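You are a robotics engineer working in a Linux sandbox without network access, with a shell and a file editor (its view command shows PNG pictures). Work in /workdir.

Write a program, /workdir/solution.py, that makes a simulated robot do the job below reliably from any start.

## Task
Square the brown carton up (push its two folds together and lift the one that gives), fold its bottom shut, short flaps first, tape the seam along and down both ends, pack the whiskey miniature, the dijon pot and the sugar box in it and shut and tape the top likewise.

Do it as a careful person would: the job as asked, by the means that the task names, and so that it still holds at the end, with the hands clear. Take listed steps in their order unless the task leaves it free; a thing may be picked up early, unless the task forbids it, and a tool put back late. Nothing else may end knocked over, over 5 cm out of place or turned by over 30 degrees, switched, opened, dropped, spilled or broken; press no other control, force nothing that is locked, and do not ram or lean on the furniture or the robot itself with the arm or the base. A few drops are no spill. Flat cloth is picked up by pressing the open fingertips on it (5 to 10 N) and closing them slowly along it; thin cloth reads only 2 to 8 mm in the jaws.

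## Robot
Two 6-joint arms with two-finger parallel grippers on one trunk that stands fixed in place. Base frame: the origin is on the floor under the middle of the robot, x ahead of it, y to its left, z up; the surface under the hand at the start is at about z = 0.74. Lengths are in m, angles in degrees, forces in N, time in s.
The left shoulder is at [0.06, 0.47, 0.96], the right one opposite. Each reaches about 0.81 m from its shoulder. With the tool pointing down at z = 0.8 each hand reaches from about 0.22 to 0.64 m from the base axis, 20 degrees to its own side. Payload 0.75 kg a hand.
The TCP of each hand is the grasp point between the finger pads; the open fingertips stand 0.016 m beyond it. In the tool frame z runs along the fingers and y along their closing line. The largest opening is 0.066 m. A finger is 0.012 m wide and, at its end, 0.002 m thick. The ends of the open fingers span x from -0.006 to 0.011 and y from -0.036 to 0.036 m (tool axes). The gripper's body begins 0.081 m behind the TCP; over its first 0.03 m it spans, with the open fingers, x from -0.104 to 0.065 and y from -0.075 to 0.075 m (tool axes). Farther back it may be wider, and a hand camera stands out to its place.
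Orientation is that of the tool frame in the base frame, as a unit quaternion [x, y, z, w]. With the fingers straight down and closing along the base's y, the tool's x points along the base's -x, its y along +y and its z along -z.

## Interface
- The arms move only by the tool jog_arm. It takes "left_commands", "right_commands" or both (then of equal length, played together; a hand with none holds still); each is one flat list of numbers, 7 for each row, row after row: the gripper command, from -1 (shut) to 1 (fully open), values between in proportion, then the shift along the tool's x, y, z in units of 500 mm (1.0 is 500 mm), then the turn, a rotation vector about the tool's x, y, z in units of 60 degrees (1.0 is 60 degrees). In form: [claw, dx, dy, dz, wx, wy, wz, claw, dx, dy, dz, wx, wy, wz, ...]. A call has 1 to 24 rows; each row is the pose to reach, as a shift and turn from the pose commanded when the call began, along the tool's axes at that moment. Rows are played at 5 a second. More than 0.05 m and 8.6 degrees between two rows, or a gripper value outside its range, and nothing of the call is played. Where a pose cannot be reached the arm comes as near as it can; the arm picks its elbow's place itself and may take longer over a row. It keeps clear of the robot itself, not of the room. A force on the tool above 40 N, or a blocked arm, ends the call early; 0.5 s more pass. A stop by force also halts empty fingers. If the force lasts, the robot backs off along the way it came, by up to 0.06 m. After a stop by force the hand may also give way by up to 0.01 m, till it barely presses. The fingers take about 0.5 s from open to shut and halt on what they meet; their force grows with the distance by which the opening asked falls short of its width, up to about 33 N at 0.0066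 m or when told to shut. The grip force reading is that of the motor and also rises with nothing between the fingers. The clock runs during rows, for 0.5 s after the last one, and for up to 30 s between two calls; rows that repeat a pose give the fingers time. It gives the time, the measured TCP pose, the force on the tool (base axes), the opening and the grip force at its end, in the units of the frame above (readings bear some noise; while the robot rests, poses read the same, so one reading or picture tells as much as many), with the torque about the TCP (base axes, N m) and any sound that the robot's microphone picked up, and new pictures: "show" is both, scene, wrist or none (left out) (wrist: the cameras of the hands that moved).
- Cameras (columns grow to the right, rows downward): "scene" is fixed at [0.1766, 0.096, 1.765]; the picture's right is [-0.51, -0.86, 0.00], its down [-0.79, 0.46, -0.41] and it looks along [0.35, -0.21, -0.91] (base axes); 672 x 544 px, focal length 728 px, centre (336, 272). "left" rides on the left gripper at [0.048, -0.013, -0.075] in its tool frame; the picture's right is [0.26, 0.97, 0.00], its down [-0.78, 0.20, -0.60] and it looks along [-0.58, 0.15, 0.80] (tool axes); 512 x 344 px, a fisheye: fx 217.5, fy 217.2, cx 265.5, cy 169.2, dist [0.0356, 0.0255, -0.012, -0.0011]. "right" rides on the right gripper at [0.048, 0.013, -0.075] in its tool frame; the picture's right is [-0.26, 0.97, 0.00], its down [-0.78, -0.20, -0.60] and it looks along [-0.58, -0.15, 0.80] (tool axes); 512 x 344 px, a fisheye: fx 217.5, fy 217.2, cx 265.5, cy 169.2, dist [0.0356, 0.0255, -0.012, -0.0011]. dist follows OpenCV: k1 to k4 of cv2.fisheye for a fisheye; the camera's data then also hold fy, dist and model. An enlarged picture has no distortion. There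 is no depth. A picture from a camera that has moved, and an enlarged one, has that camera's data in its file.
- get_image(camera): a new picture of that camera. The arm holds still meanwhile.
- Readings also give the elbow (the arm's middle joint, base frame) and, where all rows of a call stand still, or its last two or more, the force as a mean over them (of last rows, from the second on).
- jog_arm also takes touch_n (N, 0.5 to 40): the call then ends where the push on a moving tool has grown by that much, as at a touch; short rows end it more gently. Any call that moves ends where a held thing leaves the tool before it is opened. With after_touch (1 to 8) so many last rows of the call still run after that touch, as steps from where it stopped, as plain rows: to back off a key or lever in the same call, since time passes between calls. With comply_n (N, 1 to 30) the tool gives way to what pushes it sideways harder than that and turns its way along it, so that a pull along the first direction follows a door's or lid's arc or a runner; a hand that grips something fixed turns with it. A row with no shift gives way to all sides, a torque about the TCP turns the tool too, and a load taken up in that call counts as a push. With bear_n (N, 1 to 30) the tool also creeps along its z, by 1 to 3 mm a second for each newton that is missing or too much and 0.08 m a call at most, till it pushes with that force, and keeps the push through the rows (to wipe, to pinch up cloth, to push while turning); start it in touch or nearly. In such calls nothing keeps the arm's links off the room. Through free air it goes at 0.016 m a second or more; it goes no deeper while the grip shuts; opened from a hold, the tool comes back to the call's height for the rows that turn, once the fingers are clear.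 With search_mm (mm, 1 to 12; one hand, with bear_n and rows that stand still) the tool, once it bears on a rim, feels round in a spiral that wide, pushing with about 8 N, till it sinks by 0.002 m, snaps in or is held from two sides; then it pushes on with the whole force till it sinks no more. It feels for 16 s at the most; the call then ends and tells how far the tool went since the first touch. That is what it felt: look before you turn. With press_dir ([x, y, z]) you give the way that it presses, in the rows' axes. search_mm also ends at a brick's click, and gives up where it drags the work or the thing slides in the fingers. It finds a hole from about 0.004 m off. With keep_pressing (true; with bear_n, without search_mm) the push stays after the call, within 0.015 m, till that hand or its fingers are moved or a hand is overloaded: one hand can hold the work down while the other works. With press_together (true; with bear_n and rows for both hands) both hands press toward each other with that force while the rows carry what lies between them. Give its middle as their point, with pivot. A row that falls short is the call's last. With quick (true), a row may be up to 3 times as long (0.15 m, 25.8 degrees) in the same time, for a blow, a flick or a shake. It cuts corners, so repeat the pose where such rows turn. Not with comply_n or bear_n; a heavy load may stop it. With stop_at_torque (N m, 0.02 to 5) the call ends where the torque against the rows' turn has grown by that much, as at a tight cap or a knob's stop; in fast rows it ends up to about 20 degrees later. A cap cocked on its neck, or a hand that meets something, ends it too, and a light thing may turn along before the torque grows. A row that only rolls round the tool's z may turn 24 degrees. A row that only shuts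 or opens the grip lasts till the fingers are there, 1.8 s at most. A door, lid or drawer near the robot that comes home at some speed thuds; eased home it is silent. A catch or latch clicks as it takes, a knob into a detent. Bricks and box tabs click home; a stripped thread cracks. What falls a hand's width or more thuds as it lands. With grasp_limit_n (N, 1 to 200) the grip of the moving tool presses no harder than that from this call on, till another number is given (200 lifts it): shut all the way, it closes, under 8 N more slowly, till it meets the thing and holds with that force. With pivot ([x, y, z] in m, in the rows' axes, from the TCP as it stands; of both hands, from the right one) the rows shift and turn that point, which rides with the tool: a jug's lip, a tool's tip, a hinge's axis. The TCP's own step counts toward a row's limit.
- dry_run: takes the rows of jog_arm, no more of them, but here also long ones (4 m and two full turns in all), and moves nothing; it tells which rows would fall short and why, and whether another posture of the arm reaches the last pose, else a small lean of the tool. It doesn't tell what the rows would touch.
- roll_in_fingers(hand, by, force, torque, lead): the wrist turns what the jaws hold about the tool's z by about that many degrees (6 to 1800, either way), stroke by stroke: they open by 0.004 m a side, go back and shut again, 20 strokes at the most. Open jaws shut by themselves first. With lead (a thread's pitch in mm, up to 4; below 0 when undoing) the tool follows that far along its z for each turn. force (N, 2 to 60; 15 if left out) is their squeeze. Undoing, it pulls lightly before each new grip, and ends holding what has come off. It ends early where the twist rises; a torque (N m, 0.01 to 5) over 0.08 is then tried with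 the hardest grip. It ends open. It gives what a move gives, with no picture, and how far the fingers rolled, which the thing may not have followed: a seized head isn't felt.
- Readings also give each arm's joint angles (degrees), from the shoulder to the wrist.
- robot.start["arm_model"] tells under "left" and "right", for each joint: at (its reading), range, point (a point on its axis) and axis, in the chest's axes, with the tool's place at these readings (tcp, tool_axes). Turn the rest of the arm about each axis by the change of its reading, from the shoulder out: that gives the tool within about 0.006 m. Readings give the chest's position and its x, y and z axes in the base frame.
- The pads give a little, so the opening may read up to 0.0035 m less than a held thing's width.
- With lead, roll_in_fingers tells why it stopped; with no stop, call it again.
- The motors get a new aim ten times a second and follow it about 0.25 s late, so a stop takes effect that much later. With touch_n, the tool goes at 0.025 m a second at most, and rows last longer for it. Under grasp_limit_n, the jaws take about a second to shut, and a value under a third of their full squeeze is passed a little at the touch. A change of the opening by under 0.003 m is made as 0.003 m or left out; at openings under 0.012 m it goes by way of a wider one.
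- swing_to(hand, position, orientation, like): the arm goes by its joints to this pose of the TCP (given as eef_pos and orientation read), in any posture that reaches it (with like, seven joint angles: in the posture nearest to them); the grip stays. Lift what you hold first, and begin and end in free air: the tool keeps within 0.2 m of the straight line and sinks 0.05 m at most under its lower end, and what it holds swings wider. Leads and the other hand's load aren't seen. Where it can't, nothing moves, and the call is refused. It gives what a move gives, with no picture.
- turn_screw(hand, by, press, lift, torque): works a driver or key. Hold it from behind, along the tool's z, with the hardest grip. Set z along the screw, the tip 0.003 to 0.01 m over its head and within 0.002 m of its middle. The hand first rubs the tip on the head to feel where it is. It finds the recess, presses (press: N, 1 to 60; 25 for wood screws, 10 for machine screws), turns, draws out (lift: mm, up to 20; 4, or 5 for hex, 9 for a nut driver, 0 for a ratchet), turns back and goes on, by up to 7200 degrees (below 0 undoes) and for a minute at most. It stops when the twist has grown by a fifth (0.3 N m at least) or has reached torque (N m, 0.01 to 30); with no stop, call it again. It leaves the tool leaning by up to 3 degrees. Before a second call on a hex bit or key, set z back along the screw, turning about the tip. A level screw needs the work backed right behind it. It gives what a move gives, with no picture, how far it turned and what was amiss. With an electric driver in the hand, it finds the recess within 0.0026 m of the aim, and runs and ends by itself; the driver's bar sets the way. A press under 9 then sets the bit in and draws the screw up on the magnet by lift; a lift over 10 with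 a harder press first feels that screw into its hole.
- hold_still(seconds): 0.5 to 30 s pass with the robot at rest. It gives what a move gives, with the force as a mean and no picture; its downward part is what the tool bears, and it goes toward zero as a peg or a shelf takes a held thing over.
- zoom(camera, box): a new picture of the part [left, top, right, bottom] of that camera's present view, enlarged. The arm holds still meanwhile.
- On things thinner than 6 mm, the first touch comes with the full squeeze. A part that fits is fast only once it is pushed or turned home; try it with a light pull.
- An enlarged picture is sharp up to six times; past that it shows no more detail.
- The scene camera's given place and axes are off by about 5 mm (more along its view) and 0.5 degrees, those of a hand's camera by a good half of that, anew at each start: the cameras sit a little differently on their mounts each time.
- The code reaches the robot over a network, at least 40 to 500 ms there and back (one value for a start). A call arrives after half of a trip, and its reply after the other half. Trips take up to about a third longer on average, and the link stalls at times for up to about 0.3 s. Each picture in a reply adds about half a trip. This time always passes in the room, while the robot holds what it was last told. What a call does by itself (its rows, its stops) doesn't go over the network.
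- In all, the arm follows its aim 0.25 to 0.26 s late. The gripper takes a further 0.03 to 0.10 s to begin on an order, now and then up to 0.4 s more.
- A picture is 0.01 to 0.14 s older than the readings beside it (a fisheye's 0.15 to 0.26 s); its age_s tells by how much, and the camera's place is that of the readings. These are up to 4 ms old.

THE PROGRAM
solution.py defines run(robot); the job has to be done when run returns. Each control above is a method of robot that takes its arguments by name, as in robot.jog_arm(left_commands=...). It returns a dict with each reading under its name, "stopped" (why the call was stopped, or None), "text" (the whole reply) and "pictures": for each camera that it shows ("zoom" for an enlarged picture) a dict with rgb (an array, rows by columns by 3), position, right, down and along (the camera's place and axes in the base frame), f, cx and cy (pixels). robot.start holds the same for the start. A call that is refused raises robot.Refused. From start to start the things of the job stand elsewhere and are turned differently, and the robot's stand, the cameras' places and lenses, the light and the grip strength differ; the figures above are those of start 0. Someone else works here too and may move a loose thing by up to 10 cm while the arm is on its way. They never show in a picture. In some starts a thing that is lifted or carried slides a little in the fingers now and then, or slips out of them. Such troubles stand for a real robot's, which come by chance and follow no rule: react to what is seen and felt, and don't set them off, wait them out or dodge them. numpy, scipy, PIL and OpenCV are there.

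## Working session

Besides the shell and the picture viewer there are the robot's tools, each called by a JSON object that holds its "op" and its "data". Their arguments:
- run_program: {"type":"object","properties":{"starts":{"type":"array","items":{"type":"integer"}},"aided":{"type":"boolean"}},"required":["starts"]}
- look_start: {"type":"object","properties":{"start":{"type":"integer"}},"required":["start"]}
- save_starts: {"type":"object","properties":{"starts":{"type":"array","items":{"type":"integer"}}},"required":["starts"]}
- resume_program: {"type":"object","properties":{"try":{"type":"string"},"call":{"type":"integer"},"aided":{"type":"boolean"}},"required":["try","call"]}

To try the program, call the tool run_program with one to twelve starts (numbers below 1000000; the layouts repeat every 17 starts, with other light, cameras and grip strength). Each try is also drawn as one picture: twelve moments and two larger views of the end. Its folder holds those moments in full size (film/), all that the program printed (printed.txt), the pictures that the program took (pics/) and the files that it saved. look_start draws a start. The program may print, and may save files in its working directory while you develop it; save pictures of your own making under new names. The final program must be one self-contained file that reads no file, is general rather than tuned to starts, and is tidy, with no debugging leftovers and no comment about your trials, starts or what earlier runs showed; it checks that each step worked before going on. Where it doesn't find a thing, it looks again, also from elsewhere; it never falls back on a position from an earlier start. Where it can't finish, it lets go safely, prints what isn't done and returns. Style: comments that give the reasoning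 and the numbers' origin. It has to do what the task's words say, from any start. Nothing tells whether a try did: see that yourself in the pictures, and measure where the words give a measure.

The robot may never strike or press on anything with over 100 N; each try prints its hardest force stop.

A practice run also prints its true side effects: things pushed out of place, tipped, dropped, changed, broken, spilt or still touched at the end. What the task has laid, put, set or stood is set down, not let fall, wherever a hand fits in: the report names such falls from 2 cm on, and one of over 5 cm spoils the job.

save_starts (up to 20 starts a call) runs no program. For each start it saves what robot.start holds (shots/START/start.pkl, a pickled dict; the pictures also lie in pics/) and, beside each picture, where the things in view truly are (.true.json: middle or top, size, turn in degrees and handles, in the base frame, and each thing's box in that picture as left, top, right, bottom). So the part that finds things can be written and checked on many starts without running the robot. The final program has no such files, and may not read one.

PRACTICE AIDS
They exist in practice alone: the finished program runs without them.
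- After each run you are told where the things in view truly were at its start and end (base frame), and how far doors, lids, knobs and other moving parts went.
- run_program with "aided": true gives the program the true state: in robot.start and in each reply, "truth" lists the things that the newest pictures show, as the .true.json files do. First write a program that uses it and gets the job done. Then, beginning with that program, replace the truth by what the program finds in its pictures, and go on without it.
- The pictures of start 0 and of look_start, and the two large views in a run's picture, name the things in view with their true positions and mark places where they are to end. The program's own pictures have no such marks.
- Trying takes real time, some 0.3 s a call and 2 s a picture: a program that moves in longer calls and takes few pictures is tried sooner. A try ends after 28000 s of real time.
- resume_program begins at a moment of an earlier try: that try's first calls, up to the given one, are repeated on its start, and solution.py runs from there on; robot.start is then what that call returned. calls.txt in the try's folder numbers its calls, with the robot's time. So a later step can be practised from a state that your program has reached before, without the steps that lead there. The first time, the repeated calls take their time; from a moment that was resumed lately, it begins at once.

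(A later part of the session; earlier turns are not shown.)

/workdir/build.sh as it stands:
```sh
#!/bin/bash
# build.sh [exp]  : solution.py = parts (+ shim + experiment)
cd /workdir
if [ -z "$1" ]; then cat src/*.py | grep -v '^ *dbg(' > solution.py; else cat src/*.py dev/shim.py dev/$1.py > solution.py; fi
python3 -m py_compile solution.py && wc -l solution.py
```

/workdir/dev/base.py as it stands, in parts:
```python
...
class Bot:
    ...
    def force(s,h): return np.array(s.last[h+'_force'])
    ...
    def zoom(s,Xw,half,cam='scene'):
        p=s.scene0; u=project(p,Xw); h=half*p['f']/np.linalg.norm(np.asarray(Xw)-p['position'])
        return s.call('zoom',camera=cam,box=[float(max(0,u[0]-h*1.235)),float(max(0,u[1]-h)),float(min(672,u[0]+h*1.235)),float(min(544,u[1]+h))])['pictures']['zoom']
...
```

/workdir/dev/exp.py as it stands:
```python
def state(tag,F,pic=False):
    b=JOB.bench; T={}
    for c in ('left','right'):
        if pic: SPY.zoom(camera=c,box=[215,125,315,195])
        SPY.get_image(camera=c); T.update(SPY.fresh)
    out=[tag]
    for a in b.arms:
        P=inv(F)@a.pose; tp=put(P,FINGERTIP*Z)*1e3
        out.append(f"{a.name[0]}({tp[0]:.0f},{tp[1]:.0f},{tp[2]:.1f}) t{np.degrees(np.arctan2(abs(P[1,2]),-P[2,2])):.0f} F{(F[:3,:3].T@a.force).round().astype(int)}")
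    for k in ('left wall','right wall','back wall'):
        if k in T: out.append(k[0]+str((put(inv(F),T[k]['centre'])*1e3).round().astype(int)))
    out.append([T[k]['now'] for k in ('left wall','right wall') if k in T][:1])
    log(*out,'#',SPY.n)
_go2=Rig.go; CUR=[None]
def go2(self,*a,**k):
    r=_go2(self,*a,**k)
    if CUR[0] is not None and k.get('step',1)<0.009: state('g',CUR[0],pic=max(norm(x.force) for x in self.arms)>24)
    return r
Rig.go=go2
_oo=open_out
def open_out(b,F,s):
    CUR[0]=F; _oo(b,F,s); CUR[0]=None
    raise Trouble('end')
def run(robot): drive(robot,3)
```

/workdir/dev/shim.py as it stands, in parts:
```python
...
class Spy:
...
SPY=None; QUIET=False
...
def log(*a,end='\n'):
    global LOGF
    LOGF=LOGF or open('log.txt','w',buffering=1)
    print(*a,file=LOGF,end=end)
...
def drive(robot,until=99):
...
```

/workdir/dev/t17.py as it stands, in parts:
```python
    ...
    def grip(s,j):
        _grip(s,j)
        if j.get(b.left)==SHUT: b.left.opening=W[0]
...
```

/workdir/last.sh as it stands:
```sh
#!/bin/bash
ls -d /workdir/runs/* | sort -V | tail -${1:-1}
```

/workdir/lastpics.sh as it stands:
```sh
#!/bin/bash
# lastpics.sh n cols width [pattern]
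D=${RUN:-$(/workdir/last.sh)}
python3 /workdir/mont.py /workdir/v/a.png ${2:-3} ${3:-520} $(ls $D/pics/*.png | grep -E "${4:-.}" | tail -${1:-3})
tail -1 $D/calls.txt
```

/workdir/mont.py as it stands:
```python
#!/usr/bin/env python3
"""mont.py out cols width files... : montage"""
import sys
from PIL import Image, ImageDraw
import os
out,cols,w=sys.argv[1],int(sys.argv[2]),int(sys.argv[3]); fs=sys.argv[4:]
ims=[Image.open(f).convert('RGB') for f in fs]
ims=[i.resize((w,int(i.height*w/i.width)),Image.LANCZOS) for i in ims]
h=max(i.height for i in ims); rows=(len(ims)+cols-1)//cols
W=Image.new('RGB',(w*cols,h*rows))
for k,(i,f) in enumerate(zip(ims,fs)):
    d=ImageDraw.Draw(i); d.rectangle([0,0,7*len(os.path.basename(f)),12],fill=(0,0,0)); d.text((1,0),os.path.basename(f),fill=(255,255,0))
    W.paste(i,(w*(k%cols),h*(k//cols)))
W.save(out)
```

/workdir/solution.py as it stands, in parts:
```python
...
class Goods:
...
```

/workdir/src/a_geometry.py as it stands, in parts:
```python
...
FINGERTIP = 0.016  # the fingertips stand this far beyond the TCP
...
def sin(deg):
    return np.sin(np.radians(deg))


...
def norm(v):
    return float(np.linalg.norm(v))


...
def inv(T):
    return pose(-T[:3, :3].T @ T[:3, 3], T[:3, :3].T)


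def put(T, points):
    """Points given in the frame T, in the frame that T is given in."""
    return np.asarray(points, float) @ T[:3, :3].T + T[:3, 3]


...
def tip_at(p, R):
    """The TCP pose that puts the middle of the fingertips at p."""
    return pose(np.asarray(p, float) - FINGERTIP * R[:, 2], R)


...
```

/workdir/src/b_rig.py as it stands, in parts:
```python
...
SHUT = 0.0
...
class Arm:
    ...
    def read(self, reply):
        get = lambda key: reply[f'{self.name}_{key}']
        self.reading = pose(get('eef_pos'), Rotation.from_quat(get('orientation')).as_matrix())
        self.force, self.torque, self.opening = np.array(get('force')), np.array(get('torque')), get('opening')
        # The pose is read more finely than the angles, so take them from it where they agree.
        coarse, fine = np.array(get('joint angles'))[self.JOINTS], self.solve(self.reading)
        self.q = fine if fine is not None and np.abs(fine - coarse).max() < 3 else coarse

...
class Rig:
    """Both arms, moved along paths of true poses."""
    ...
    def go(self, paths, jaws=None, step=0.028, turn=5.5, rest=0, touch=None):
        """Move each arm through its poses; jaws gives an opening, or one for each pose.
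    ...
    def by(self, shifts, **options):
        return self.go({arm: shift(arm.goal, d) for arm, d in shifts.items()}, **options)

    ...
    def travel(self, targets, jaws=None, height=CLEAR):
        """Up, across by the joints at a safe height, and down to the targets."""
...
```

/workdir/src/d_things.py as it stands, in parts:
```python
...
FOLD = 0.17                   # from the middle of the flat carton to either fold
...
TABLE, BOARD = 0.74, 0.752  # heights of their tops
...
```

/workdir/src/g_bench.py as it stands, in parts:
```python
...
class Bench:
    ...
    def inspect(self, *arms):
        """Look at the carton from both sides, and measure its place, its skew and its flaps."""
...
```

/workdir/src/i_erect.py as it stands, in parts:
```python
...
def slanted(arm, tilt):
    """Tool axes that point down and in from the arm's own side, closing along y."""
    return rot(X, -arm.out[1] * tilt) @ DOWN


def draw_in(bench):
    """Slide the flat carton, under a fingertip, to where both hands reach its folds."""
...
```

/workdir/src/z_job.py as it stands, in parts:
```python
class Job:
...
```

View /workdir/v/a.png

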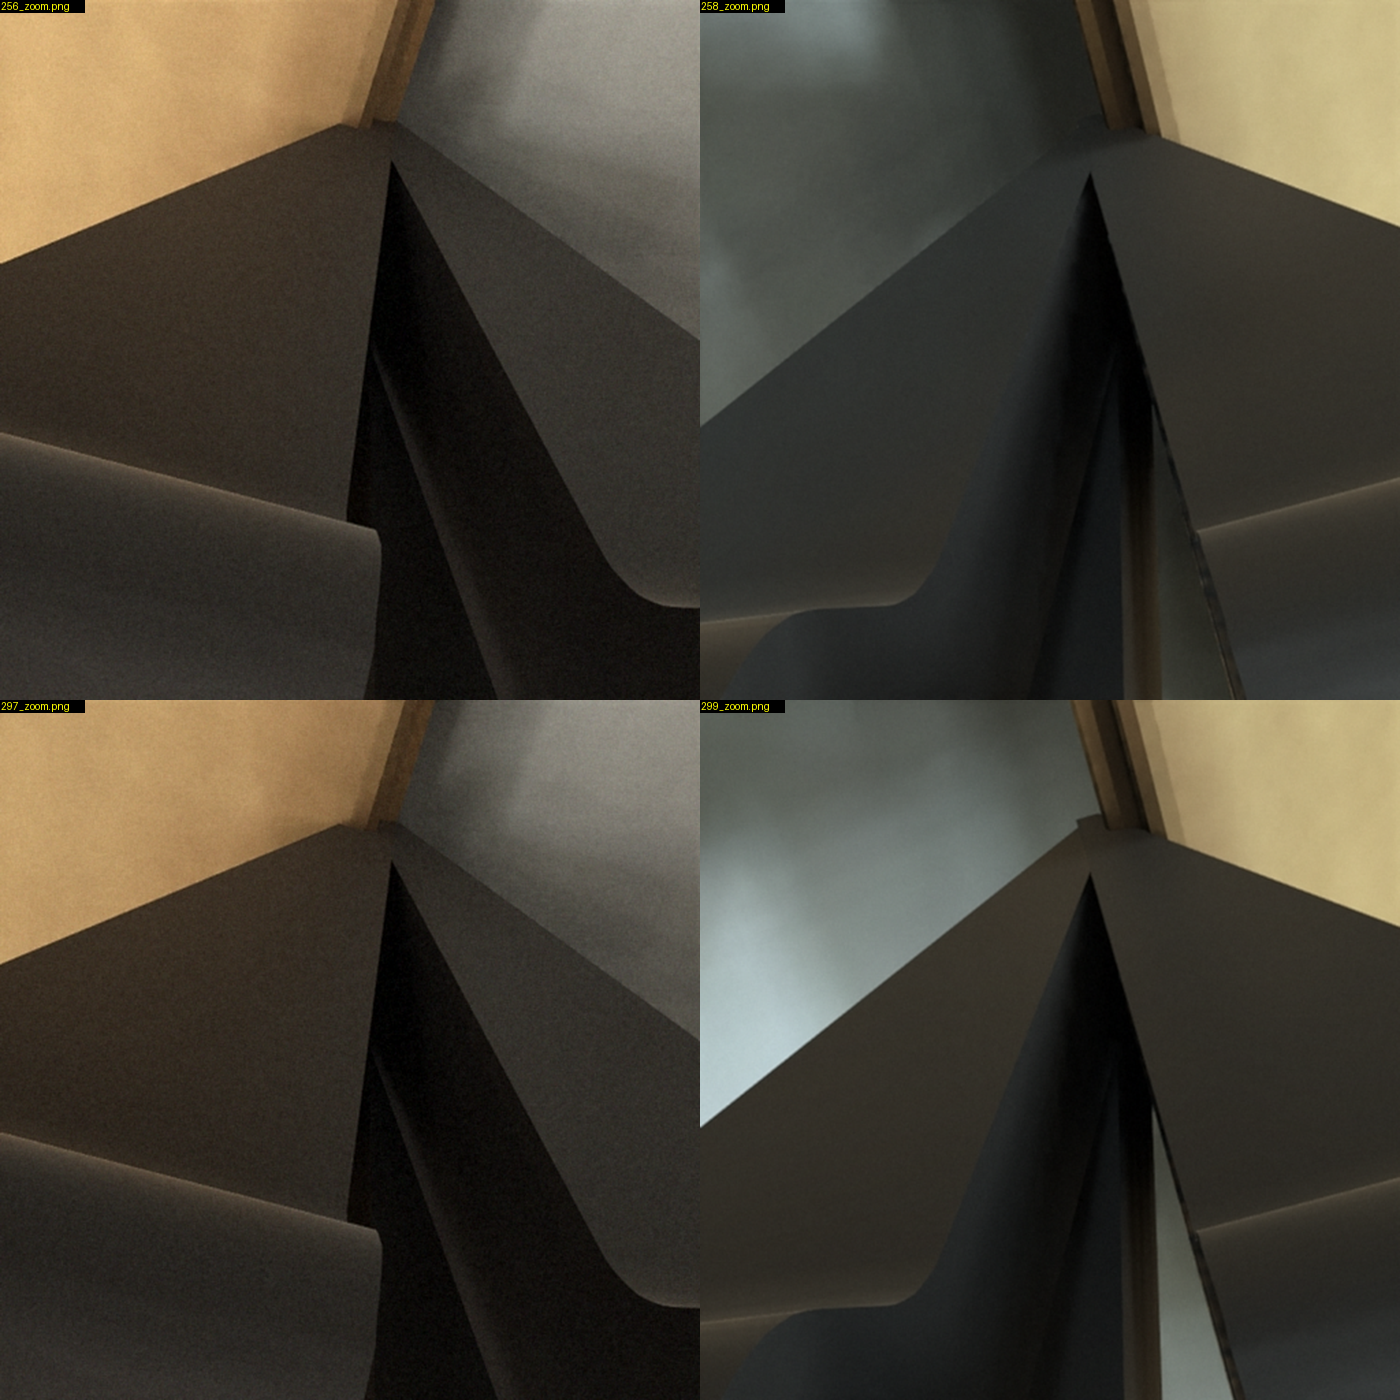

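```bash
cd /workdir && cat > dev/bk.py <<'EOF'
def truthF():
    T={}
    for c in ('left','right'): SPY.get_image(camera=c); T.update(SPY.fresh)
    g=lambda k:np.array(T[k]['centre'])
    return T
def angle():
    SPY.get_image(camera='left'); T=SPY.fresh
    return T['left wall']['now'] if 'left wall' in T else None
def locate(b):
    b.inspect(); F=b.carton; F[2,3]=BOARD; return F
def trial(b,F,h,lt,rt,zero,jaw=SHUT,top=33):
    rig,left,right=b.rig,b.left,b.right; tl={left:lt,right:rt}
    at=lambda a,i,z:F@tip_at((FOLD-i)*a.out+(z+zero.get(a,0))*Z,slanted(a,tl[a]))
    tip=lambda a:put(inv(F)@a.pose,FINGERTIP*Z)-zero.get(a,0)*Z
    fy=lambda a:round(-(F[:3,1]@a.force)*-a.out[1])
    rig.travel({left:at(left,-0.016,0.03),right:at(right,-0.012,0.03)},dict.fromkeys(b.arms,jaw),Goods.LOW)
    if not zero:
        rig.go({a:at(a,-0.016,-0.008) for a in b.arms},step=0.004,rest=1)
        z={a:tip(a)[2]-0.002*sin(tl[a]) for a in b.arms}; log('zero',[round(v*1e3,1) for v in z.values()],[a.force.round() for a in b.arms]); zero.update(z)
        rig.go({a:at(a,-0.016,0.02) for a in b.arms},step=0.008)
    aim=h
    rig.go({left:at(left,-0.016,-0.002),right:at(right,-0.006,h+0.004)},step=0.004)
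    aim=h+0.004
    for n in range(8):
        d=h-tip(right)[2]
        if abs(d)<0.0004: break
        aim+=0.7*d; rig.go({right:at(right,-0.006,aim)},step=0.002)
    out=[f'h{h*1e3:.1f} lt{lt} rt{rt} n{n} z{tip(right)[2]*1e3:.1f}']
    rig.go({left:at(left,0.016,-0.002)},step=0.004)
    out.append(f'touch l{tip(left)[2]*1e3:.1f} r{tip(right)[2]*1e3:.1f} F{fy(left)},{fy(right)}')
    for push in np.arange(0.002,0.04,0.002):
        rig.go({left:at(left,0.016+push,0.0),right:at(right,push,aim+0.02)},step=0.004)
        a=angle()
        if push==0.002:
            T=SPY.fresh
        if (a or 0)>3.5 or max(norm(left.force),norm(right.force))>top: break
        last=(fy(left),fy(right))
    SPY.get_image(camera='right'); T=SPY.fresh
    e=None
    if 'back wall' in T and 'right wall' in T:
        bw,rw=(put(inv(F),T[k]['centre']) for k in ('back wall','right wall'))
    out.append(f'push{push*1e3:.0f} before{last if push>0.002 else 0} F{fy(left)},{fy(right)} ang {a} l{tip(left)[2]*1e3:.1f} r{tip(right)[2]*1e3:.1f}')
    y={a:tip(a)[1] for a in b.arms}
    rig.go({left:at(left,0.012,0.0),right:at(right,-0.004,h)},step=0.004)
    rig.go({left:at(left,-0.012,0.001),right:at(right,-0.026,h+0.002)},step=0.004)
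    out.append(f'pull {fy(left)},{fy(right)}')
    if min(fy(left),fy(right))<-9:
        rig.grip(dict.fromkeys(b.arms,0.012)); out.append(f'opened {fy(left)},{fy(right)}')
        for k in range(12):
            if min(fy(left),fy(right))>-9: break
            rig.by({a:0.003*a.out for a in b.arms}); out.append(f'{fy(right)}')
    log(*out,'#',SPY.n)
    rig.by({a:0.012*a.out+0.03*Z for a in b.arms},step=0.008)
def series(robot,cases):
    global QUIET
    QUIET=True
    drive(robot,2); b=JOB.bench; zero={}
    for c in cases:
        try:
            draw_in(b); F=locate(b); trial(b,F,c[0]/1000,*c[1:3],zero,*c[3:])
        except Trouble as e:
            log('TROUBLE',c,str(e)[:80]); b.rig.by({a:0.012*a.out+0.05*Z for a in b.arms},step=0.008)
EOF
cat dev/bk.py > dev/exp.py; cat >> dev/exp.py <<'EOF'
def run(robot): series(robot,[(7.3,35,35),(8.5,35,35),(6.2,35,35),(9.7,35,35),(7.3,43,35),(8.5,43,35),(7.6,43,28),(8.8,43,28),(7.3,43,43),(8.5,43,43)])
EOF
./build.sh exp
```

```text
2286 solution.py
```

{"op": "resume_program", "data": {"try": "099_start2", "call": 163, "aided": true}}

```text
start 2: the program ran to its end; ended at 818 s after 406 calls; force stops 0; side effects: none; picture: runs/101_start2/film.png
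truly, at the start (base frame, m): brown carton middle [0.321, -0.087, 0.754], turned -90.0 degrees; whiskey miniature middle [0.225, 0.2, 0.792], turned -15.0 degrees; brown carton inside top [0.277, -0.087, 0.825], turned -90.0 degrees; dijon pot middle [0.394, 0.209, 0.785], turned -51.0 degrees; sugar box middle [0.505, 0.086, 0.791], turned -151.0 degrees; brown carton left bottom flap middle [0.239, -0.057, 0.76], turned to 0.0 degrees (shut 90.0, open 0.0); brown carton left wall middle [0.321, -0.057, 0.76], turned to 2.0 degrees (shut 90.0, open 0.0); brown carton front bottom flap middle [0.235, -0.087, 0.754], turned to 0.0 degrees (shut 90.0, open 0.0); brown carton left top flap middle [0.404, -0.057, 0.76], turned to 0.0 degrees (shut 90.0, open 0.0); grey packing board middle [0.347, -0.157, 0.746], turned -90.0 degrees; brown carton back bottom flap middle [0.236, -0.227, 0.763], turned to 0.0 degrees (shut 90.0, open 0.0); brown carton back wall middle [0.322, -0.227, 0.763], turned to 178.0 degrees (shut 90.0, open 0.0); brown carton front top flap middle [0.408, -0.087, 0.754], turned to 0.0 degrees (shut 90.0, open 0.0); brown carton back top flap middle [0.408, -0.227, 0.763], turned to 0.0 degrees (shut 90.0, open 0.0)
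truly, at the end (base frame, m): brown carton middle [0.373, 0.004, 0.754], turned -103.0 degrees; whiskey miniature middle [0.313, 0.457, 0.78], turned -15.0 degrees; brown carton inside top [0.329, 0.014, 0.825], turned -103.0 degrees; dijon pot middle [0.433, 0.457, 0.773], turned -51.0 degrees; sugar box middle [0.555, 0.456, 0.779], turned -160.0 degrees; brown carton left wall middle [0.379, 0.034, 0.76], turned to 2.0 degrees (shut 90.0, open 0.0); brown carton right wall middle [0.334, -0.162, 0.756], turned to 2.0 degrees (shut 90.0, open 0.0); grey packing board middle [0.347, -0.159, 0.746], turned -90.0 degrees; brown carton left top flap middle [0.46, 0.015, 0.76], turned to -0.1 degrees (shut 90.0, open 0.0); brown carton left bottom flap middle [0.299, 0.052, 0.76], turned to 0.1 degrees (shut 90.0, open 0.0); brown carton back wall middle [0.341, -0.132, 0.763], turned to 178.0 degrees (shut 90.0, open 0.0); brown carton right bottom flap middle [0.254, -0.143, 0.756], turned to 0.1 degrees (shut 90.0, open 0.0); brown carton front top flap middle [0.457, -0.015, 0.754], turned to 0.5 degrees (shut 90.0, open 0.0); brown carton front bottom flap middle [0.288, 0.024, 0.754], turned to 0.3 degrees (shut 90.0, open 0.0); brown carton back top flap middle [0.425, -0.151, 0.763], turned to -0.0 degrees (shut 90.0, open 0.0); brown carton back bottom flap middle [0.257, -0.113, 0.762], turned to 0.1 degrees (shut 90.0, open 0.0)
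truly, parts that move: brown carton left bottom flap turns from 90 (shut) to 0 (open) degrees: 0 at the start, 0 to 0.2 on the way, 0.1 at the end; brown carton left wall turns from 90 (shut) to 0 (open) degrees: 2 at the start, 2 to 8.9 on the way, 2 at the end; brown carton front bottom flap turns from 90 (shut) to 0 (open) degrees: 0 at the start, 0 to 0.4 on the way, 0.3 at the end; brown carton left top flap turns from 90 (shut) to 0 (open) degrees: 0 at the start, -0.2 to 0.1 on the way, -0.1 at the end; brown carton back bottom flap turns from 90 (shut) to 0 (open) degrees: 0 at the start, 0 to 0.1 on the way, 0.1 at the end; brown carton back wall turns from 90 (shut) to 0 (open) degrees: 178 at the start, 171.1 to 178 on the way, 178 at the end; brown carton front top flap turns from 90 (shut) to 0 (open) degrees: 0 at the start, 0 to 0.7 on the way, 0.5 at the end; brown carton back top flap turns from 90 (shut) to 0 (open) degrees: 0 at the start, -0.1 to 0.1 on the way, -0 at the end
```

```bash
cd /workdir && cut -c1-200 $(./last.sh)/log.txt
```

```text
zero [np.float64(-2.4), np.float64(0.1)] [array([-8.,  7., 10.]), array([-12., -10.,  26.])]
h7.3 lt35 rt35 n2 z7.3 touch l1.2 r5.8 F19,10 push8 before(24, 25) F29,30 ang 2.0 l1.3 r18.7 pull -5,-4 # 218
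h8.5 lt35 rt35 n4 z8.6 touch l1.3 r6.3 F19,11 push10 before(26, 28) F29,32 ang 2.0 l1.2 r17.4 pull -5,-5 # 260
h6.2 lt35 rt35 n7 z6.3 touch l1.3 r4.9 F19,9 push10 before(26, 26) F29,31 ang 2.0 l1.4 r15.5 pull -6,-4 # 321
h9.7 lt35 rt35 n2 z9.7 touch l1.5 r9.2 F19,10 push2 before0 F14,14 ang 8.9 l1.8 r24.8 pull -5,-5 # 351
h7.3 lt43 rt35 n3 z7.7 touch l1.4 r6.3 F16,9 push10 before(25, 28) F28,31 ang 2.0 l1.4 r17.3 pull -5,-5 # 388
h8.5 lt43 rt35 n3 z8.7 touch l1.3 r7.9 F17,10 push2 before0 F14,16 ang 8.3 l1.6 r22.9 pull -4,-5 # 419
h7.6 lt43 rt28 n2 z7.6 touch l1.1 r5.8 F18,11 push10 before(24, 31) F31,33 ang 2.0 l1.0 r17.5 pull -4,-6 # 455
h8.8 lt43 rt28 n1 z9.2 touch l1.0 r8.3 F16,8 push2 before0 F12,13 ang 8.8 l1.1 r24.7 pull -4,-5 # 502
h7.3 lt43 rt43 n2 z7.4 touch l1.0 r5.5 F16,8 push10 before(25, 26) F28,31 ang 2.0 l1.2 r18.2 pull -5,-3 # 539
h8.5 lt43 rt43 n3 z8.3 touch l1.0 r7.4 F17,10 push2 before0 F16,17 ang 8.3 l1.5 r22.6 pull -5,-4 # 568
```

```bash
cd /workdir && cat dev/bk.py > dev/exp.py; cat >> dev/exp.py <<'EOF'
def run(robot): series(robot,[(h,lt,rt,SHUT,24) for h,lt,rt in [(9.5,43,35),(10.5,43,35),(11.5,43,35),(12.5,43,35),(8.5,43,35),(9.5,35,35),(10.5,35,35),(8.5,35,35),(9.5,43,25),(10.5,43,25),(11.5,43,25),(8.5,43,25),(9.5,43,43),(10.5,43,43)]])
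EOF
./build.sh exp
```

```text
2286 solution.py
```

{"op": "resume_program", "data": {"try": "099_start1", "call": 177, "aided": true}}

```text
start 1: the program ran to its end; ended at 1271 s after 591 calls; force stops 1, the hardest at 40 N; side effects: none; picture: runs/102_start1/film.png
truly, at the start (base frame, m): whiskey miniature middle [0.373, 0.244, 0.792], turned -170.0 degrees; brown carton inside top [0.383, -0.081, 0.825], turned -79.0 degrees; dijon pot middle [0.385, 0.088, 0.785], turned -176.0 degrees; sugar box middle [0.597, 0.137, 0.791], turned -101.0 degrees; brown carton back bottom flap middle [0.369, -0.226, 0.763], turned to 0.0 degrees (shut 90.0, open 0.0); brown carton back wall middle [0.454, -0.21, 0.763], turned to 178.0 degrees (shut 90.0, open 0.0); brown carton front bottom flap middle [0.342, -0.089, 0.754], turned to 0.0 degrees (shut 90.0, open 0.0); grey packing board middle [0.447, -0.165, 0.746], turned -90.0 degrees; brown carton left bottom flap middle [0.34, -0.059, 0.76], turned to 0.0 degrees (shut 90.0, open 0.0); brown carton left wall middle [0.421, -0.043, 0.76], turned to 2.0 degrees (shut 90.0, open 0.0); brown carton back top flap middle [0.538, -0.194, 0.763], turned to 0.0 degrees (shut 90.0, open 0.0); brown carton front top flap middle [0.512, -0.056, 0.754], turned to 0.0 degrees (shut 90.0, open 0.0); brown carton left top flap middle [0.502, -0.028, 0.76], turned to 0.0 degrees (shut 90.0, open 0.0); red tape gun middle [0.446, -0.48, 0.781], turned 0.0 degrees; carton leaflet middle [0.762, -0.163, 0.873], turned -86.0 degrees
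truly, at the end (base frame, m): brown carton middle [0.385, -0.006, 0.754], turned -75.0 degrees; whiskey miniature middle [0.311, 0.461, 0.78], turned -170.0 degrees; brown carton inside top [0.341, -0.017, 0.825], turned -75.0 degrees; dijon pot middle [0.426, 0.463, 0.773], turned -176.0 degrees; sugar box middle [0.554, 0.459, 0.779], turned -119.0 degrees; brown carton left wall middle [0.377, 0.024, 0.76], turned to 2.0 degrees (shut 90.0, open 0.0); brown carton right wall middle [0.428, -0.17, 0.756], turned to 2.0 degrees (shut 90.0, open 0.0); grey packing board middle [0.449, -0.169, 0.746], turned -90.0 degrees; brown carton left top flap middle [0.457, 0.044, 0.76], turned to 0.0 degrees (shut 90.0, open 0.0); brown carton right bottom flap middle [0.348, -0.191, 0.756], turned to -0.0 degrees (shut 90.0, open 0.0); brown carton back wall middle [0.42, -0.141, 0.763], turned to 178.0 degrees (shut 90.0, open 0.0); brown carton left bottom flap middle [0.297, 0.003, 0.76], turned to 0.0 degrees (shut 90.0, open 0.0); brown carton back bottom flap middle [0.337, -0.163, 0.763], turned to 0.0 degrees (shut 90.0, open 0.0); brown carton front top flap middle [0.468, 0.016, 0.754], turned to 0.1 degrees (shut 90.0, open 0.0); brown carton back top flap middle [0.504, -0.119, 0.763], turned to 0.0 degrees (shut 90.0, open 0.0); brown carton front bottom flap middle [0.301, -0.028, 0.754], turned to 0.1 degrees (shut 90.0, open 0.0)
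truly, parts that move: brown carton back bottom flap turns from 90 (shut) to 0 (open) degrees: 0 at the start, 0 to 0 on the way, 0 at the end; brown carton back wall turns from 90 (shut) to 0 (open) degrees: 178 at the start, 169.4 to 178 on the way, 178 at the end; brown carton front bottom flap turns from 90 (shut) to 0 (open) degrees: 0 at the start, 0 to 0.1 on the way, 0.1 at the end; brown carton left bottom flap turns from 90 (shut) to 0 (open) degrees: 0 at the start, 0 to 0 on the way, 0 at the end; brown carton left wall turns from 90 (shut) to 0 (open) degrees: 2 at the start, 2 to 10.6 on the way, 2 at the end; brown carton back top flap turns from 90 (shut) to 0 (open) degrees: 0 at the start, 0 to 0 on the way, 0 at the end; brown carton front top flap turns from 90 (shut) to 0 (open) degrees: 0 at the start, 0 to 0.1 on the way, 0.1 at the end; brown carton left top flap turns from 90 (shut) to 0 (open) degrees: 0 at the start, 0 to 0 on the way, 0 at the end
[stop] 642
```

```bash
cd /workdir && cut -c1-200 $(./last.sh)/log.txt
```

```text
zero [np.float64(-2.9), np.float64(0.6)] [array([-7.,  7., 11.]), array([-17.,  -7.,  21.])]
h9.5 lt43 rt35 n3 z9.7 touch l1.8 r8.7 F23,10 push2 before0 F14,13 ang 9.8 l1.6 r27.4 pull -9,-1 # 227
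h10.5 lt43 rt35 n2 z10.3 touch l1.6 r9.6 F18,7 push4 before(13, 12) F23,14 ang 10.1 l1.5 r29.4 pull -8,-1 # 259
h11.5 lt43 rt35 n7 z13.0 touch l1.5 r11.7 F24,8 push4 before(13, 11) F28,15 ang 2.0 l1.6 r28.9 pull -8,-1 # 298
h12.5 lt43 rt35 n2 z12.7 touch l1.6 r12.5 F8,1 push38 before(8, 3) F8,3 ang 2.0 l4.2 r31.8 pull -8,-1 # 383
h8.5 lt43 rt35 n3 z8.8 touch l1.5 r7.5 F22,9 push4 before(14, 12) F19,14 ang 10.1 l1.6 r27.4 pull -8,-1 # 438
h9.5 lt35 rt35 n7 z9.5 touch l1.3 r8.0 F20,7 push4 before(15, 11) F21,14 ang 9.0 l1.4 r25.5 pull -7,-1 # 477
h10.5 lt35 rt35 n1 z10.4 touch l1.5 r9.7 F20,8 push4 before(14, 11) F22,14 ang 4.4 l1.3 r31.4 pull -9,0 # 507
h8.5 lt35 rt35 n4 z8.3 touch l1.5 r8.5 F22,10 push2 before0 F11,14 ang 10.5 l1.6 r29.1 pull -9,-1 # 538
h9.5 lt43 rt25 n3 z9.8 touch l1.3 r8.0 F21,10 push2 before0 F11,12 ang 10.3 l1.7 r28.4 pull -8,-1 # 588
h10.5 lt43 rt25 n1 z10.9 touch l0.9 r9.7 F21,10 push4 before(13, 13) F22,14 ang 2.1 l1.4 r32.5 pull -9,-2 # 618
  [stop] 642 stopped in row 5 (left hand): the force on the tool passed its limit at 40 N (the readings are from after the stop); the
TROUBLE (11.5, 43, 25, 0.0, 24) stopped in row 5 (left hand): the force on the tool passed its limit at 40 N (th
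h8.5 lt43 rt25 n5 z8.6 touch l1.2 r9.4 F21,8 push4 before(14, 14) F23,13 ang 10.2 l1.3 r29.5 pull -8,-1 # 679
h9.5 lt43 rt43 n7 z9.7 touch l1.2 r8.1 F23,10 push2 before0 F12,16 ang 9.8 l1.5 r27.0 pull -8,-3 # 714
h10.5 lt43 rt43 n2 z10.4 touch l1.5 r9.4 F20,10 push4 before(16, 12) F22,14 ang 10.6 l1.4 r30.0 pull -6,0 # 767
```

```bash
cd /workdir && sed -n '204,218p' runs/099_start0/calls.txt | tr '\n' ';'
cat > dev/exp.py <<'EOF'
def run(robot):
    global SPY,JOB
    SPY=Spy(robot); JOB=Job(SPY); b=JOB.bench; rig=b.rig
    def s(tag):
        T={}
        for c in ('left','right','scene'): SPY.get_image(camera=c); T.update(SPY.fresh)
        log(tag,[(put(a.pose,FINGERTIP*Z).round(3),a.force.round()) for a in b.arms],{k:T[k]['centre'] for k in ('left wall','right wall') if k in T},T['left wall']['now'] if 'left wall' in T else '')
    s('start'); SPY.zoom(camera='right',box=[190,110,340,210])
    rig.by({b.right:-0.02*Y},step=0.008); s('out')
    rig.grip({b.right:0.012}); s('open12'); SPY.zoom(camera='right',box=[190,110,340,210])
    rig.by({b.right:-0.02*Y},step=0.008); s('out')
    rig.grip({b.right:0.04}); s('open40')
    rig.by({b.right:-0.02*Y},step=0.008); s('out')
EOF
./build.sh exp
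```

```text
204 308.9 s jog_arm;205 309.7 s jog_arm;206 312.3 s jog_arm;207 316.7 s jog_arm;208 321.7 s jog_arm;209 325.7 s jog_arm;210 327.1 s jog_arm;211 328.9 s jog_arm;212 330.9 s jog_arm;213 334.6 s jog_arm;214 338.1 s jog_arm;215 338.9 s jog_arm;216 339.6 s jog_arm;217 340.4 s jog_arm;218 341.2 s jog_arm;2236 solution.py
```

{"op": "resume_program", "data": {"try": "099_start0", "call": 211, "aided": true}}

```text
start 0: the program crashed; ended at 329 s after 0 calls; force stops 0; side effects: parcel right is still touched; picture: runs/103_start0/film.png
truly, at the start (base frame, m): brown carton middle [0.475, -0.152, 0.754], turned -89.0 degrees; whiskey miniature middle [0.468, 0.252, 0.759], turned 3.0 degrees; brown carton inside top [0.431, -0.153, 0.825], turned -89.0 degrees; dijon pot middle [0.45, 0.055, 0.785], turned -140.0 degrees; sugar box middle [0.632, 0.076, 0.791], turned 144.0 degrees; brown carton left bottom flap middle [0.392, -0.124, 0.76], turned to 0.0 degrees (shut 90.0, open 0.0); brown carton front bottom flap middle [0.389, -0.154, 0.754], turned to 0.0 degrees (shut 90.0, open 0.0); brown carton back bottom flap middle [0.392, -0.294, 0.763], turned to 0.0 degrees (shut 90.0, open 0.0); brown carton left wall middle [0.474, -0.122, 0.76], turned to 2.0 degrees (shut 90.0, open 0.0); brown carton back wall middle [0.478, -0.292, 0.763], turned to 178.0 degrees (shut 90.0, open 0.0); grey packing board middle [0.502, -0.222, 0.746], turned -89.0 degrees; brown carton left top flap middle [0.557, -0.12, 0.76], turned to 0.0 degrees (shut 90.0, open 0.0); brown carton front top flap middle [0.561, -0.151, 0.754], turned to 0.0 degrees (shut 90.0, open 0.0)
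truly, at the end (base frame, m): whiskey miniature middle [0.317, 0.456, 0.78], turned -10.0 degrees; brown carton inside top [0.381, -0.115, 0.837], turned -92.0 degrees; dijon pot middle [0.434, 0.459, 0.773], turned -141.0 degrees; sugar box middle [0.552, 0.456, 0.779], turned 140.0 degrees; brown carton right wall middle [0.422, -0.21, 0.848], turned to 96.4 degrees (shut 90.0, open 0.0); brown carton left wall middle [0.43, -0.008, 0.824], turned to 96.4 degrees (shut 90.0, open 0.0); brown carton right top flap middle [0.504, -0.214, 0.847], turned to -0.0 degrees (shut 90.0, open 0.0); brown carton back wall middle [0.427, -0.093, 0.905], turned to 83.6 degrees (shut 90.0, open 0.0); brown carton right bottom flap middle [0.339, -0.207, 0.848], turned to -0.0 degrees (shut 90.0, open 0.0); brown carton left bottom flap middle [0.348, -0.005, 0.824], turned to 0.0 degrees (shut 90.0, open 0.0); brown carton left top flap middle [0.512, -0.012, 0.823], turned to 0.0 degrees (shut 90.0, open 0.0); brown carton back top flap middle [0.513, -0.097, 0.905], turned to 0.0 degrees (shut 90.0, open 0.0); brown carton back bottom flap middle [0.34, -0.09, 0.906], turned to 0.0 degrees (shut 90.0, open 0.0); grey packing board middle [0.502, -0.222, 0.746], turned -89.0 degrees; brown carton front bottom flap middle [0.339, -0.122, 0.766], turned to 0.1 degrees (shut 90.0, open 0.0); red tape gun middle [0.507, -0.536, 0.781], turned 1.0 degrees
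truly, parts that move: brown carton left bottom flap turns from 90 (shut) to 0 (open) degrees: 0 at the start, 0 to 0 on the way, 0 at the end; brown carton front bottom flap turns from 90 (shut) to 0 (open) degrees: 0 at the start, 0 to 0.1 on the way, 0.1 at the end; brown carton back bottom flap turns from 90 (shut) to 0 (open) degrees: 0 at the start, 0 to 0 on the way, 0 at the end; brown carton left wall turns from 90 (shut) to 0 (open) degrees: 2 at the start, 2 to 135 on the way, 96.4 at the end; brown carton back wall turns from 90 (shut) to 0 (open) degrees: 178 at the start, 45 to 178 on the way, 83.6 at the end; brown carton left top flap turns from 90 (shut) to 0 (open) degrees: 0 at the start, 0 to 0 on the way, 0 at the end; brown carton front top flap turns from 90 (shut) to 0 (open) degrees: 0 at the start, 0 to 0.3 on the way, 0.3 at the end; brown carton back top flap turns from 90 (shut) to 0 (open) degrees: 0 at the start, 0 to 0 on the way, 0 at the end
Traceback (most recent call last):
  File "solution.py", line 2226, in run
    SPY=Spy(robot); JOB=Job(SPY); b=JOB.bench; rig=b.rig
                        ~~~^^^^^
  File "solution.py", line 2049, in __init__
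    self.bench = Bench(robot)
                 ~~~~~^^^^^^^
  File "solution.py", line 1044, in __init__
    self.sight = Sight(self.rig)
                 ~~~~~^^^^^^^^^^
  File "solution.py", line 879, in __init__
    self.eye = np.array(rig.robot.start['pictures']['scene']['position'])
                        ~~~~~~~~~~~~~~~~~~~~~~~~~~~^^^^^^^^^
KeyError: 'scene'
```

```bash
cd /workdir && cut -c1-260 $(./last.sh)/log.txt | sed 's/array//g'; ./lastpics.sh 2 2 600 zoom
```

```text
211 328.9 s jog_armcut: /workdir/runs/103_start0/log.txt: No such file or directory
ls: cannot access '/workdir/runs/103_start0/pics/*.png': No such file or directory
Traceback (most recent call last):
  File "/workdir/mont.py", line 9, in <module>
    h=max(i.height for i in ims); rows=(len(ims)+cols-1)//cols
ValueError: max() iterable argument is empty
```

View /workdir/v/a.png

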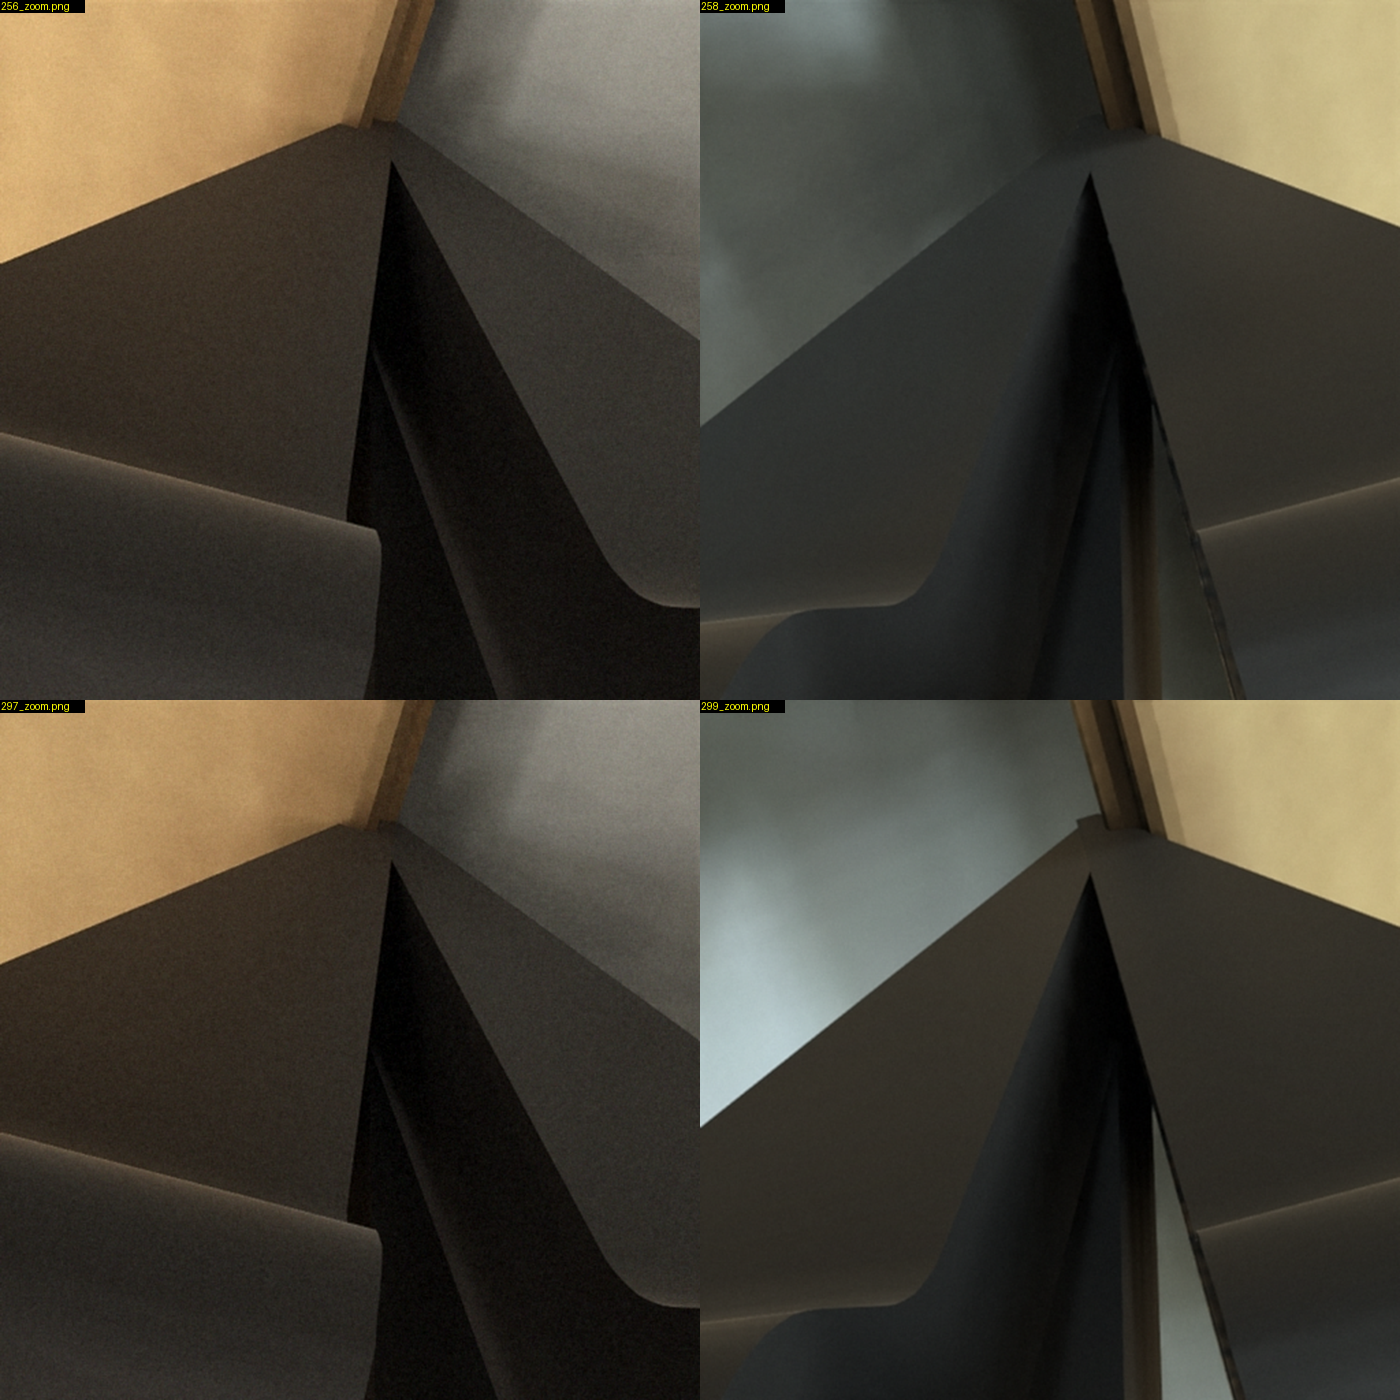

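```bash
cd /workdir && python3 - <<'EOF'
s=open('dev/exp.py').read()
s=s.replace("SPY=Spy(robot); JOB=Job(SPY); b=JOB.bench; rig=b.rig","import types; SPY=Spy(robot); rig=Rig(SPY); b=types.SimpleNamespace(left=rig.left,right=rig.right,arms=rig.arms); JOB=types.SimpleNamespace(bench=b)")
open('dev/exp.py','w').write(s)
EOF
./build.sh exp
```

```text
2236 solution.py
```

{"op": "resume_program", "data": {"try": "099_start0", "call": 211, "aided": true}}

```text
start 0: the program ran to its end; ended at 348 s after 25 calls; force stops 0; side effects: parcel right is still touched; parcel back is still touched; picture: runs/104_start0/film.png
truly, at the start (base frame, m): brown carton middle [0.475, -0.152, 0.754], turned -89.0 degrees; whiskey miniature middle [0.468, 0.252, 0.759], turned 3.0 degrees; brown carton inside top [0.431, -0.153, 0.825], turned -89.0 degrees; dijon pot middle [0.45, 0.055, 0.785], turned -140.0 degrees; sugar box middle [0.632, 0.076, 0.791], turned 144.0 degrees; brown carton left bottom flap middle [0.392, -0.124, 0.76], turned to 0.0 degrees (shut 90.0, open 0.0); brown carton front bottom flap middle [0.389, -0.154, 0.754], turned to 0.0 degrees (shut 90.0, open 0.0); brown carton back bottom flap middle [0.392, -0.294, 0.763], turned to 0.0 degrees (shut 90.0, open 0.0); brown carton left wall middle [0.474, -0.122, 0.76], turned to 2.0 degrees (shut 90.0, open 0.0); brown carton back wall middle [0.478, -0.292, 0.763], turned to 178.0 degrees (shut 90.0, open 0.0); grey packing board middle [0.502, -0.222, 0.746], turned -89.0 degrees; brown carton left top flap middle [0.557, -0.12, 0.76], turned to 0.0 degrees (shut 90.0, open 0.0); brown carton front top flap middle [0.561, -0.151, 0.754], turned to 0.0 degrees (shut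 90.0, open 0.0)
truly, at the end (base frame, m): brown carton middle [0.424, -0.186, 0.768], turned -92.0 degrees; whiskey miniature middle [0.317, 0.456, 0.78], turned -10.0 degrees; brown carton inside top [0.38, -0.174, 0.839], turned -92.0 degrees; dijon pot middle [0.434, 0.459, 0.773], turned -141.0 degrees; sugar box middle [0.552, 0.456, 0.779], turned 140.0 degrees; brown carton right wall middle [0.421, -0.271, 0.853], turned to 94.3 degrees (shut 90.0, open 0.0); brown carton right top flap middle [0.503, -0.275, 0.853], turned to -0.0 degrees (shut 90.0, open 0.0); brown carton back wall middle [0.425, -0.155, 0.908], turned to 85.7 degrees (shut 90.0, open 0.0); brown carton right bottom flap middle [0.338, -0.268, 0.853], turned to -0.0 degrees (shut 90.0, open 0.0); brown carton back top flap middle [0.511, -0.158, 0.908], turned to 0.0 degrees (shut 90.0, open 0.0); brown carton back bottom flap middle [0.339, -0.152, 0.908], turned to 0.0 degrees (shut 90.0, open 0.0); brown carton left wall middle [0.428, -0.07, 0.824], turned to 94.3 degrees (shut 90.0, open 0.0); brown carton left bottom flap middle [0.346, -0.067, 0.824], turned to 0.0 degrees (shut 90.0, open 0.0); brown carton left top flap middle [0.511, -0.073, 0.824], turned to 0.0 degrees (shut 90.0, open 0.0); brown carton front top flap middle [0.51, -0.189, 0.768], turned to 0.3 degrees (shut 90.0, open 0.0); brown carton front bottom flap middle [0.338, -0.183, 0.768], turned to 0.1 degrees (shut 90.0, open 0.0)
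truly, parts that move: brown carton left bottom flap turns from 90 (shut) to 0 (open) degrees: 0 at the start, 0 to 0 on the way, 0 at the end; brown carton front bottom flap turns from 90 (shut) to 0 (open) degrees: 0 at the start, 0 to 0.1 on the way, 0.1 at the end; brown carton back bottom flap turns from 90 (shut) to 0 (open) degrees: 0 at the start, 0 to 0 on the way, 0 at the end; brown carton left wall turns from 90 (shut) to 0 (open) degrees: 2 at the start, 2 to 96.4 on the way, 94.3 at the end; brown carton back wall turns from 90 (shut) to 0 (open) degrees: 178 at the start, 83.6 to 178 on the way, 85.7 at the end; brown carton left top flap turns from 90 (shut) to 0 (open) degrees: 0 at the start, 0 to 0 on the way, 0 at the end; brown carton front top flap turns from 90 (shut) to 0 (open) degrees: 0 at the start, 0 to 0.3 on the way, 0.3 at the end; brown carton right wall turns from 90 (shut) to 0 (open) degrees: 96.4 at the start, 94.3 to 96.4 on the way, 94.3 at the end
```

```bash
cd /workdir && cut -c1-260 $(./last.sh)/log.txt | sed 's/array//g'; ./lastpics.sh 2 2 450 zoom
```

```text
start [(([0.437, 0.088, 0.785]), ([10., -7., -7.])), (([ 0.423, -0.195,  0.912]), ([ 9.,  5., -4.]))] {'left wall': [0.43, -0.008, 0.824], 'right wall': [0.422, -0.21, 0.848]} 96.4
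out [(([0.437, 0.089, 0.785]), ([ 9., -7., -7.])), (([ 0.422, -0.217,  0.917]), ([10.,  4., -4.]))] {'left wall': [0.428, -0.032, 0.823], 'right wall': [0.42, -0.233, 0.852]} 95.1
open12 [(([0.437, 0.09 , 0.786]), ([ 7., -4., -5.])), (([ 0.421, -0.218,  0.918]), ([ 8.,  4., -4.]))] {'left wall': [0.427, -0.033, 0.823], 'right wall': [0.419, -0.234, 0.853]} 95.1
out [(([0.437, 0.09 , 0.786]), ([ 6., -4., -6.])), (([ 0.422, -0.236,  0.918]), ([10.,  4., -3.]))] {'left wall': [0.429, -0.05, 0.823], 'right wall': [0.421, -0.252, 0.853]} 94.7
open40 [(([0.437, 0.09 , 0.788]), ([ 5., -4., -4.])), (([ 0.421, -0.237,  0.919]), ([ 8.,  3., -2.]))] {'left wall': [0.428, -0.052, 0.824], 'right wall': [0.42, -0.253, 0.854]} 94.7
out [(([0.437, 0.09 , 0.788]), ([ 3., -3., -4.])), (([ 0.422, -0.256,  0.918]), ([10.,  3., -2.]))] {'left wall': [0.428, -0.07, 0.824], 'right wall': [0.421, -0.271, 0.853]} 94.3
236 347.5 s get_image
```

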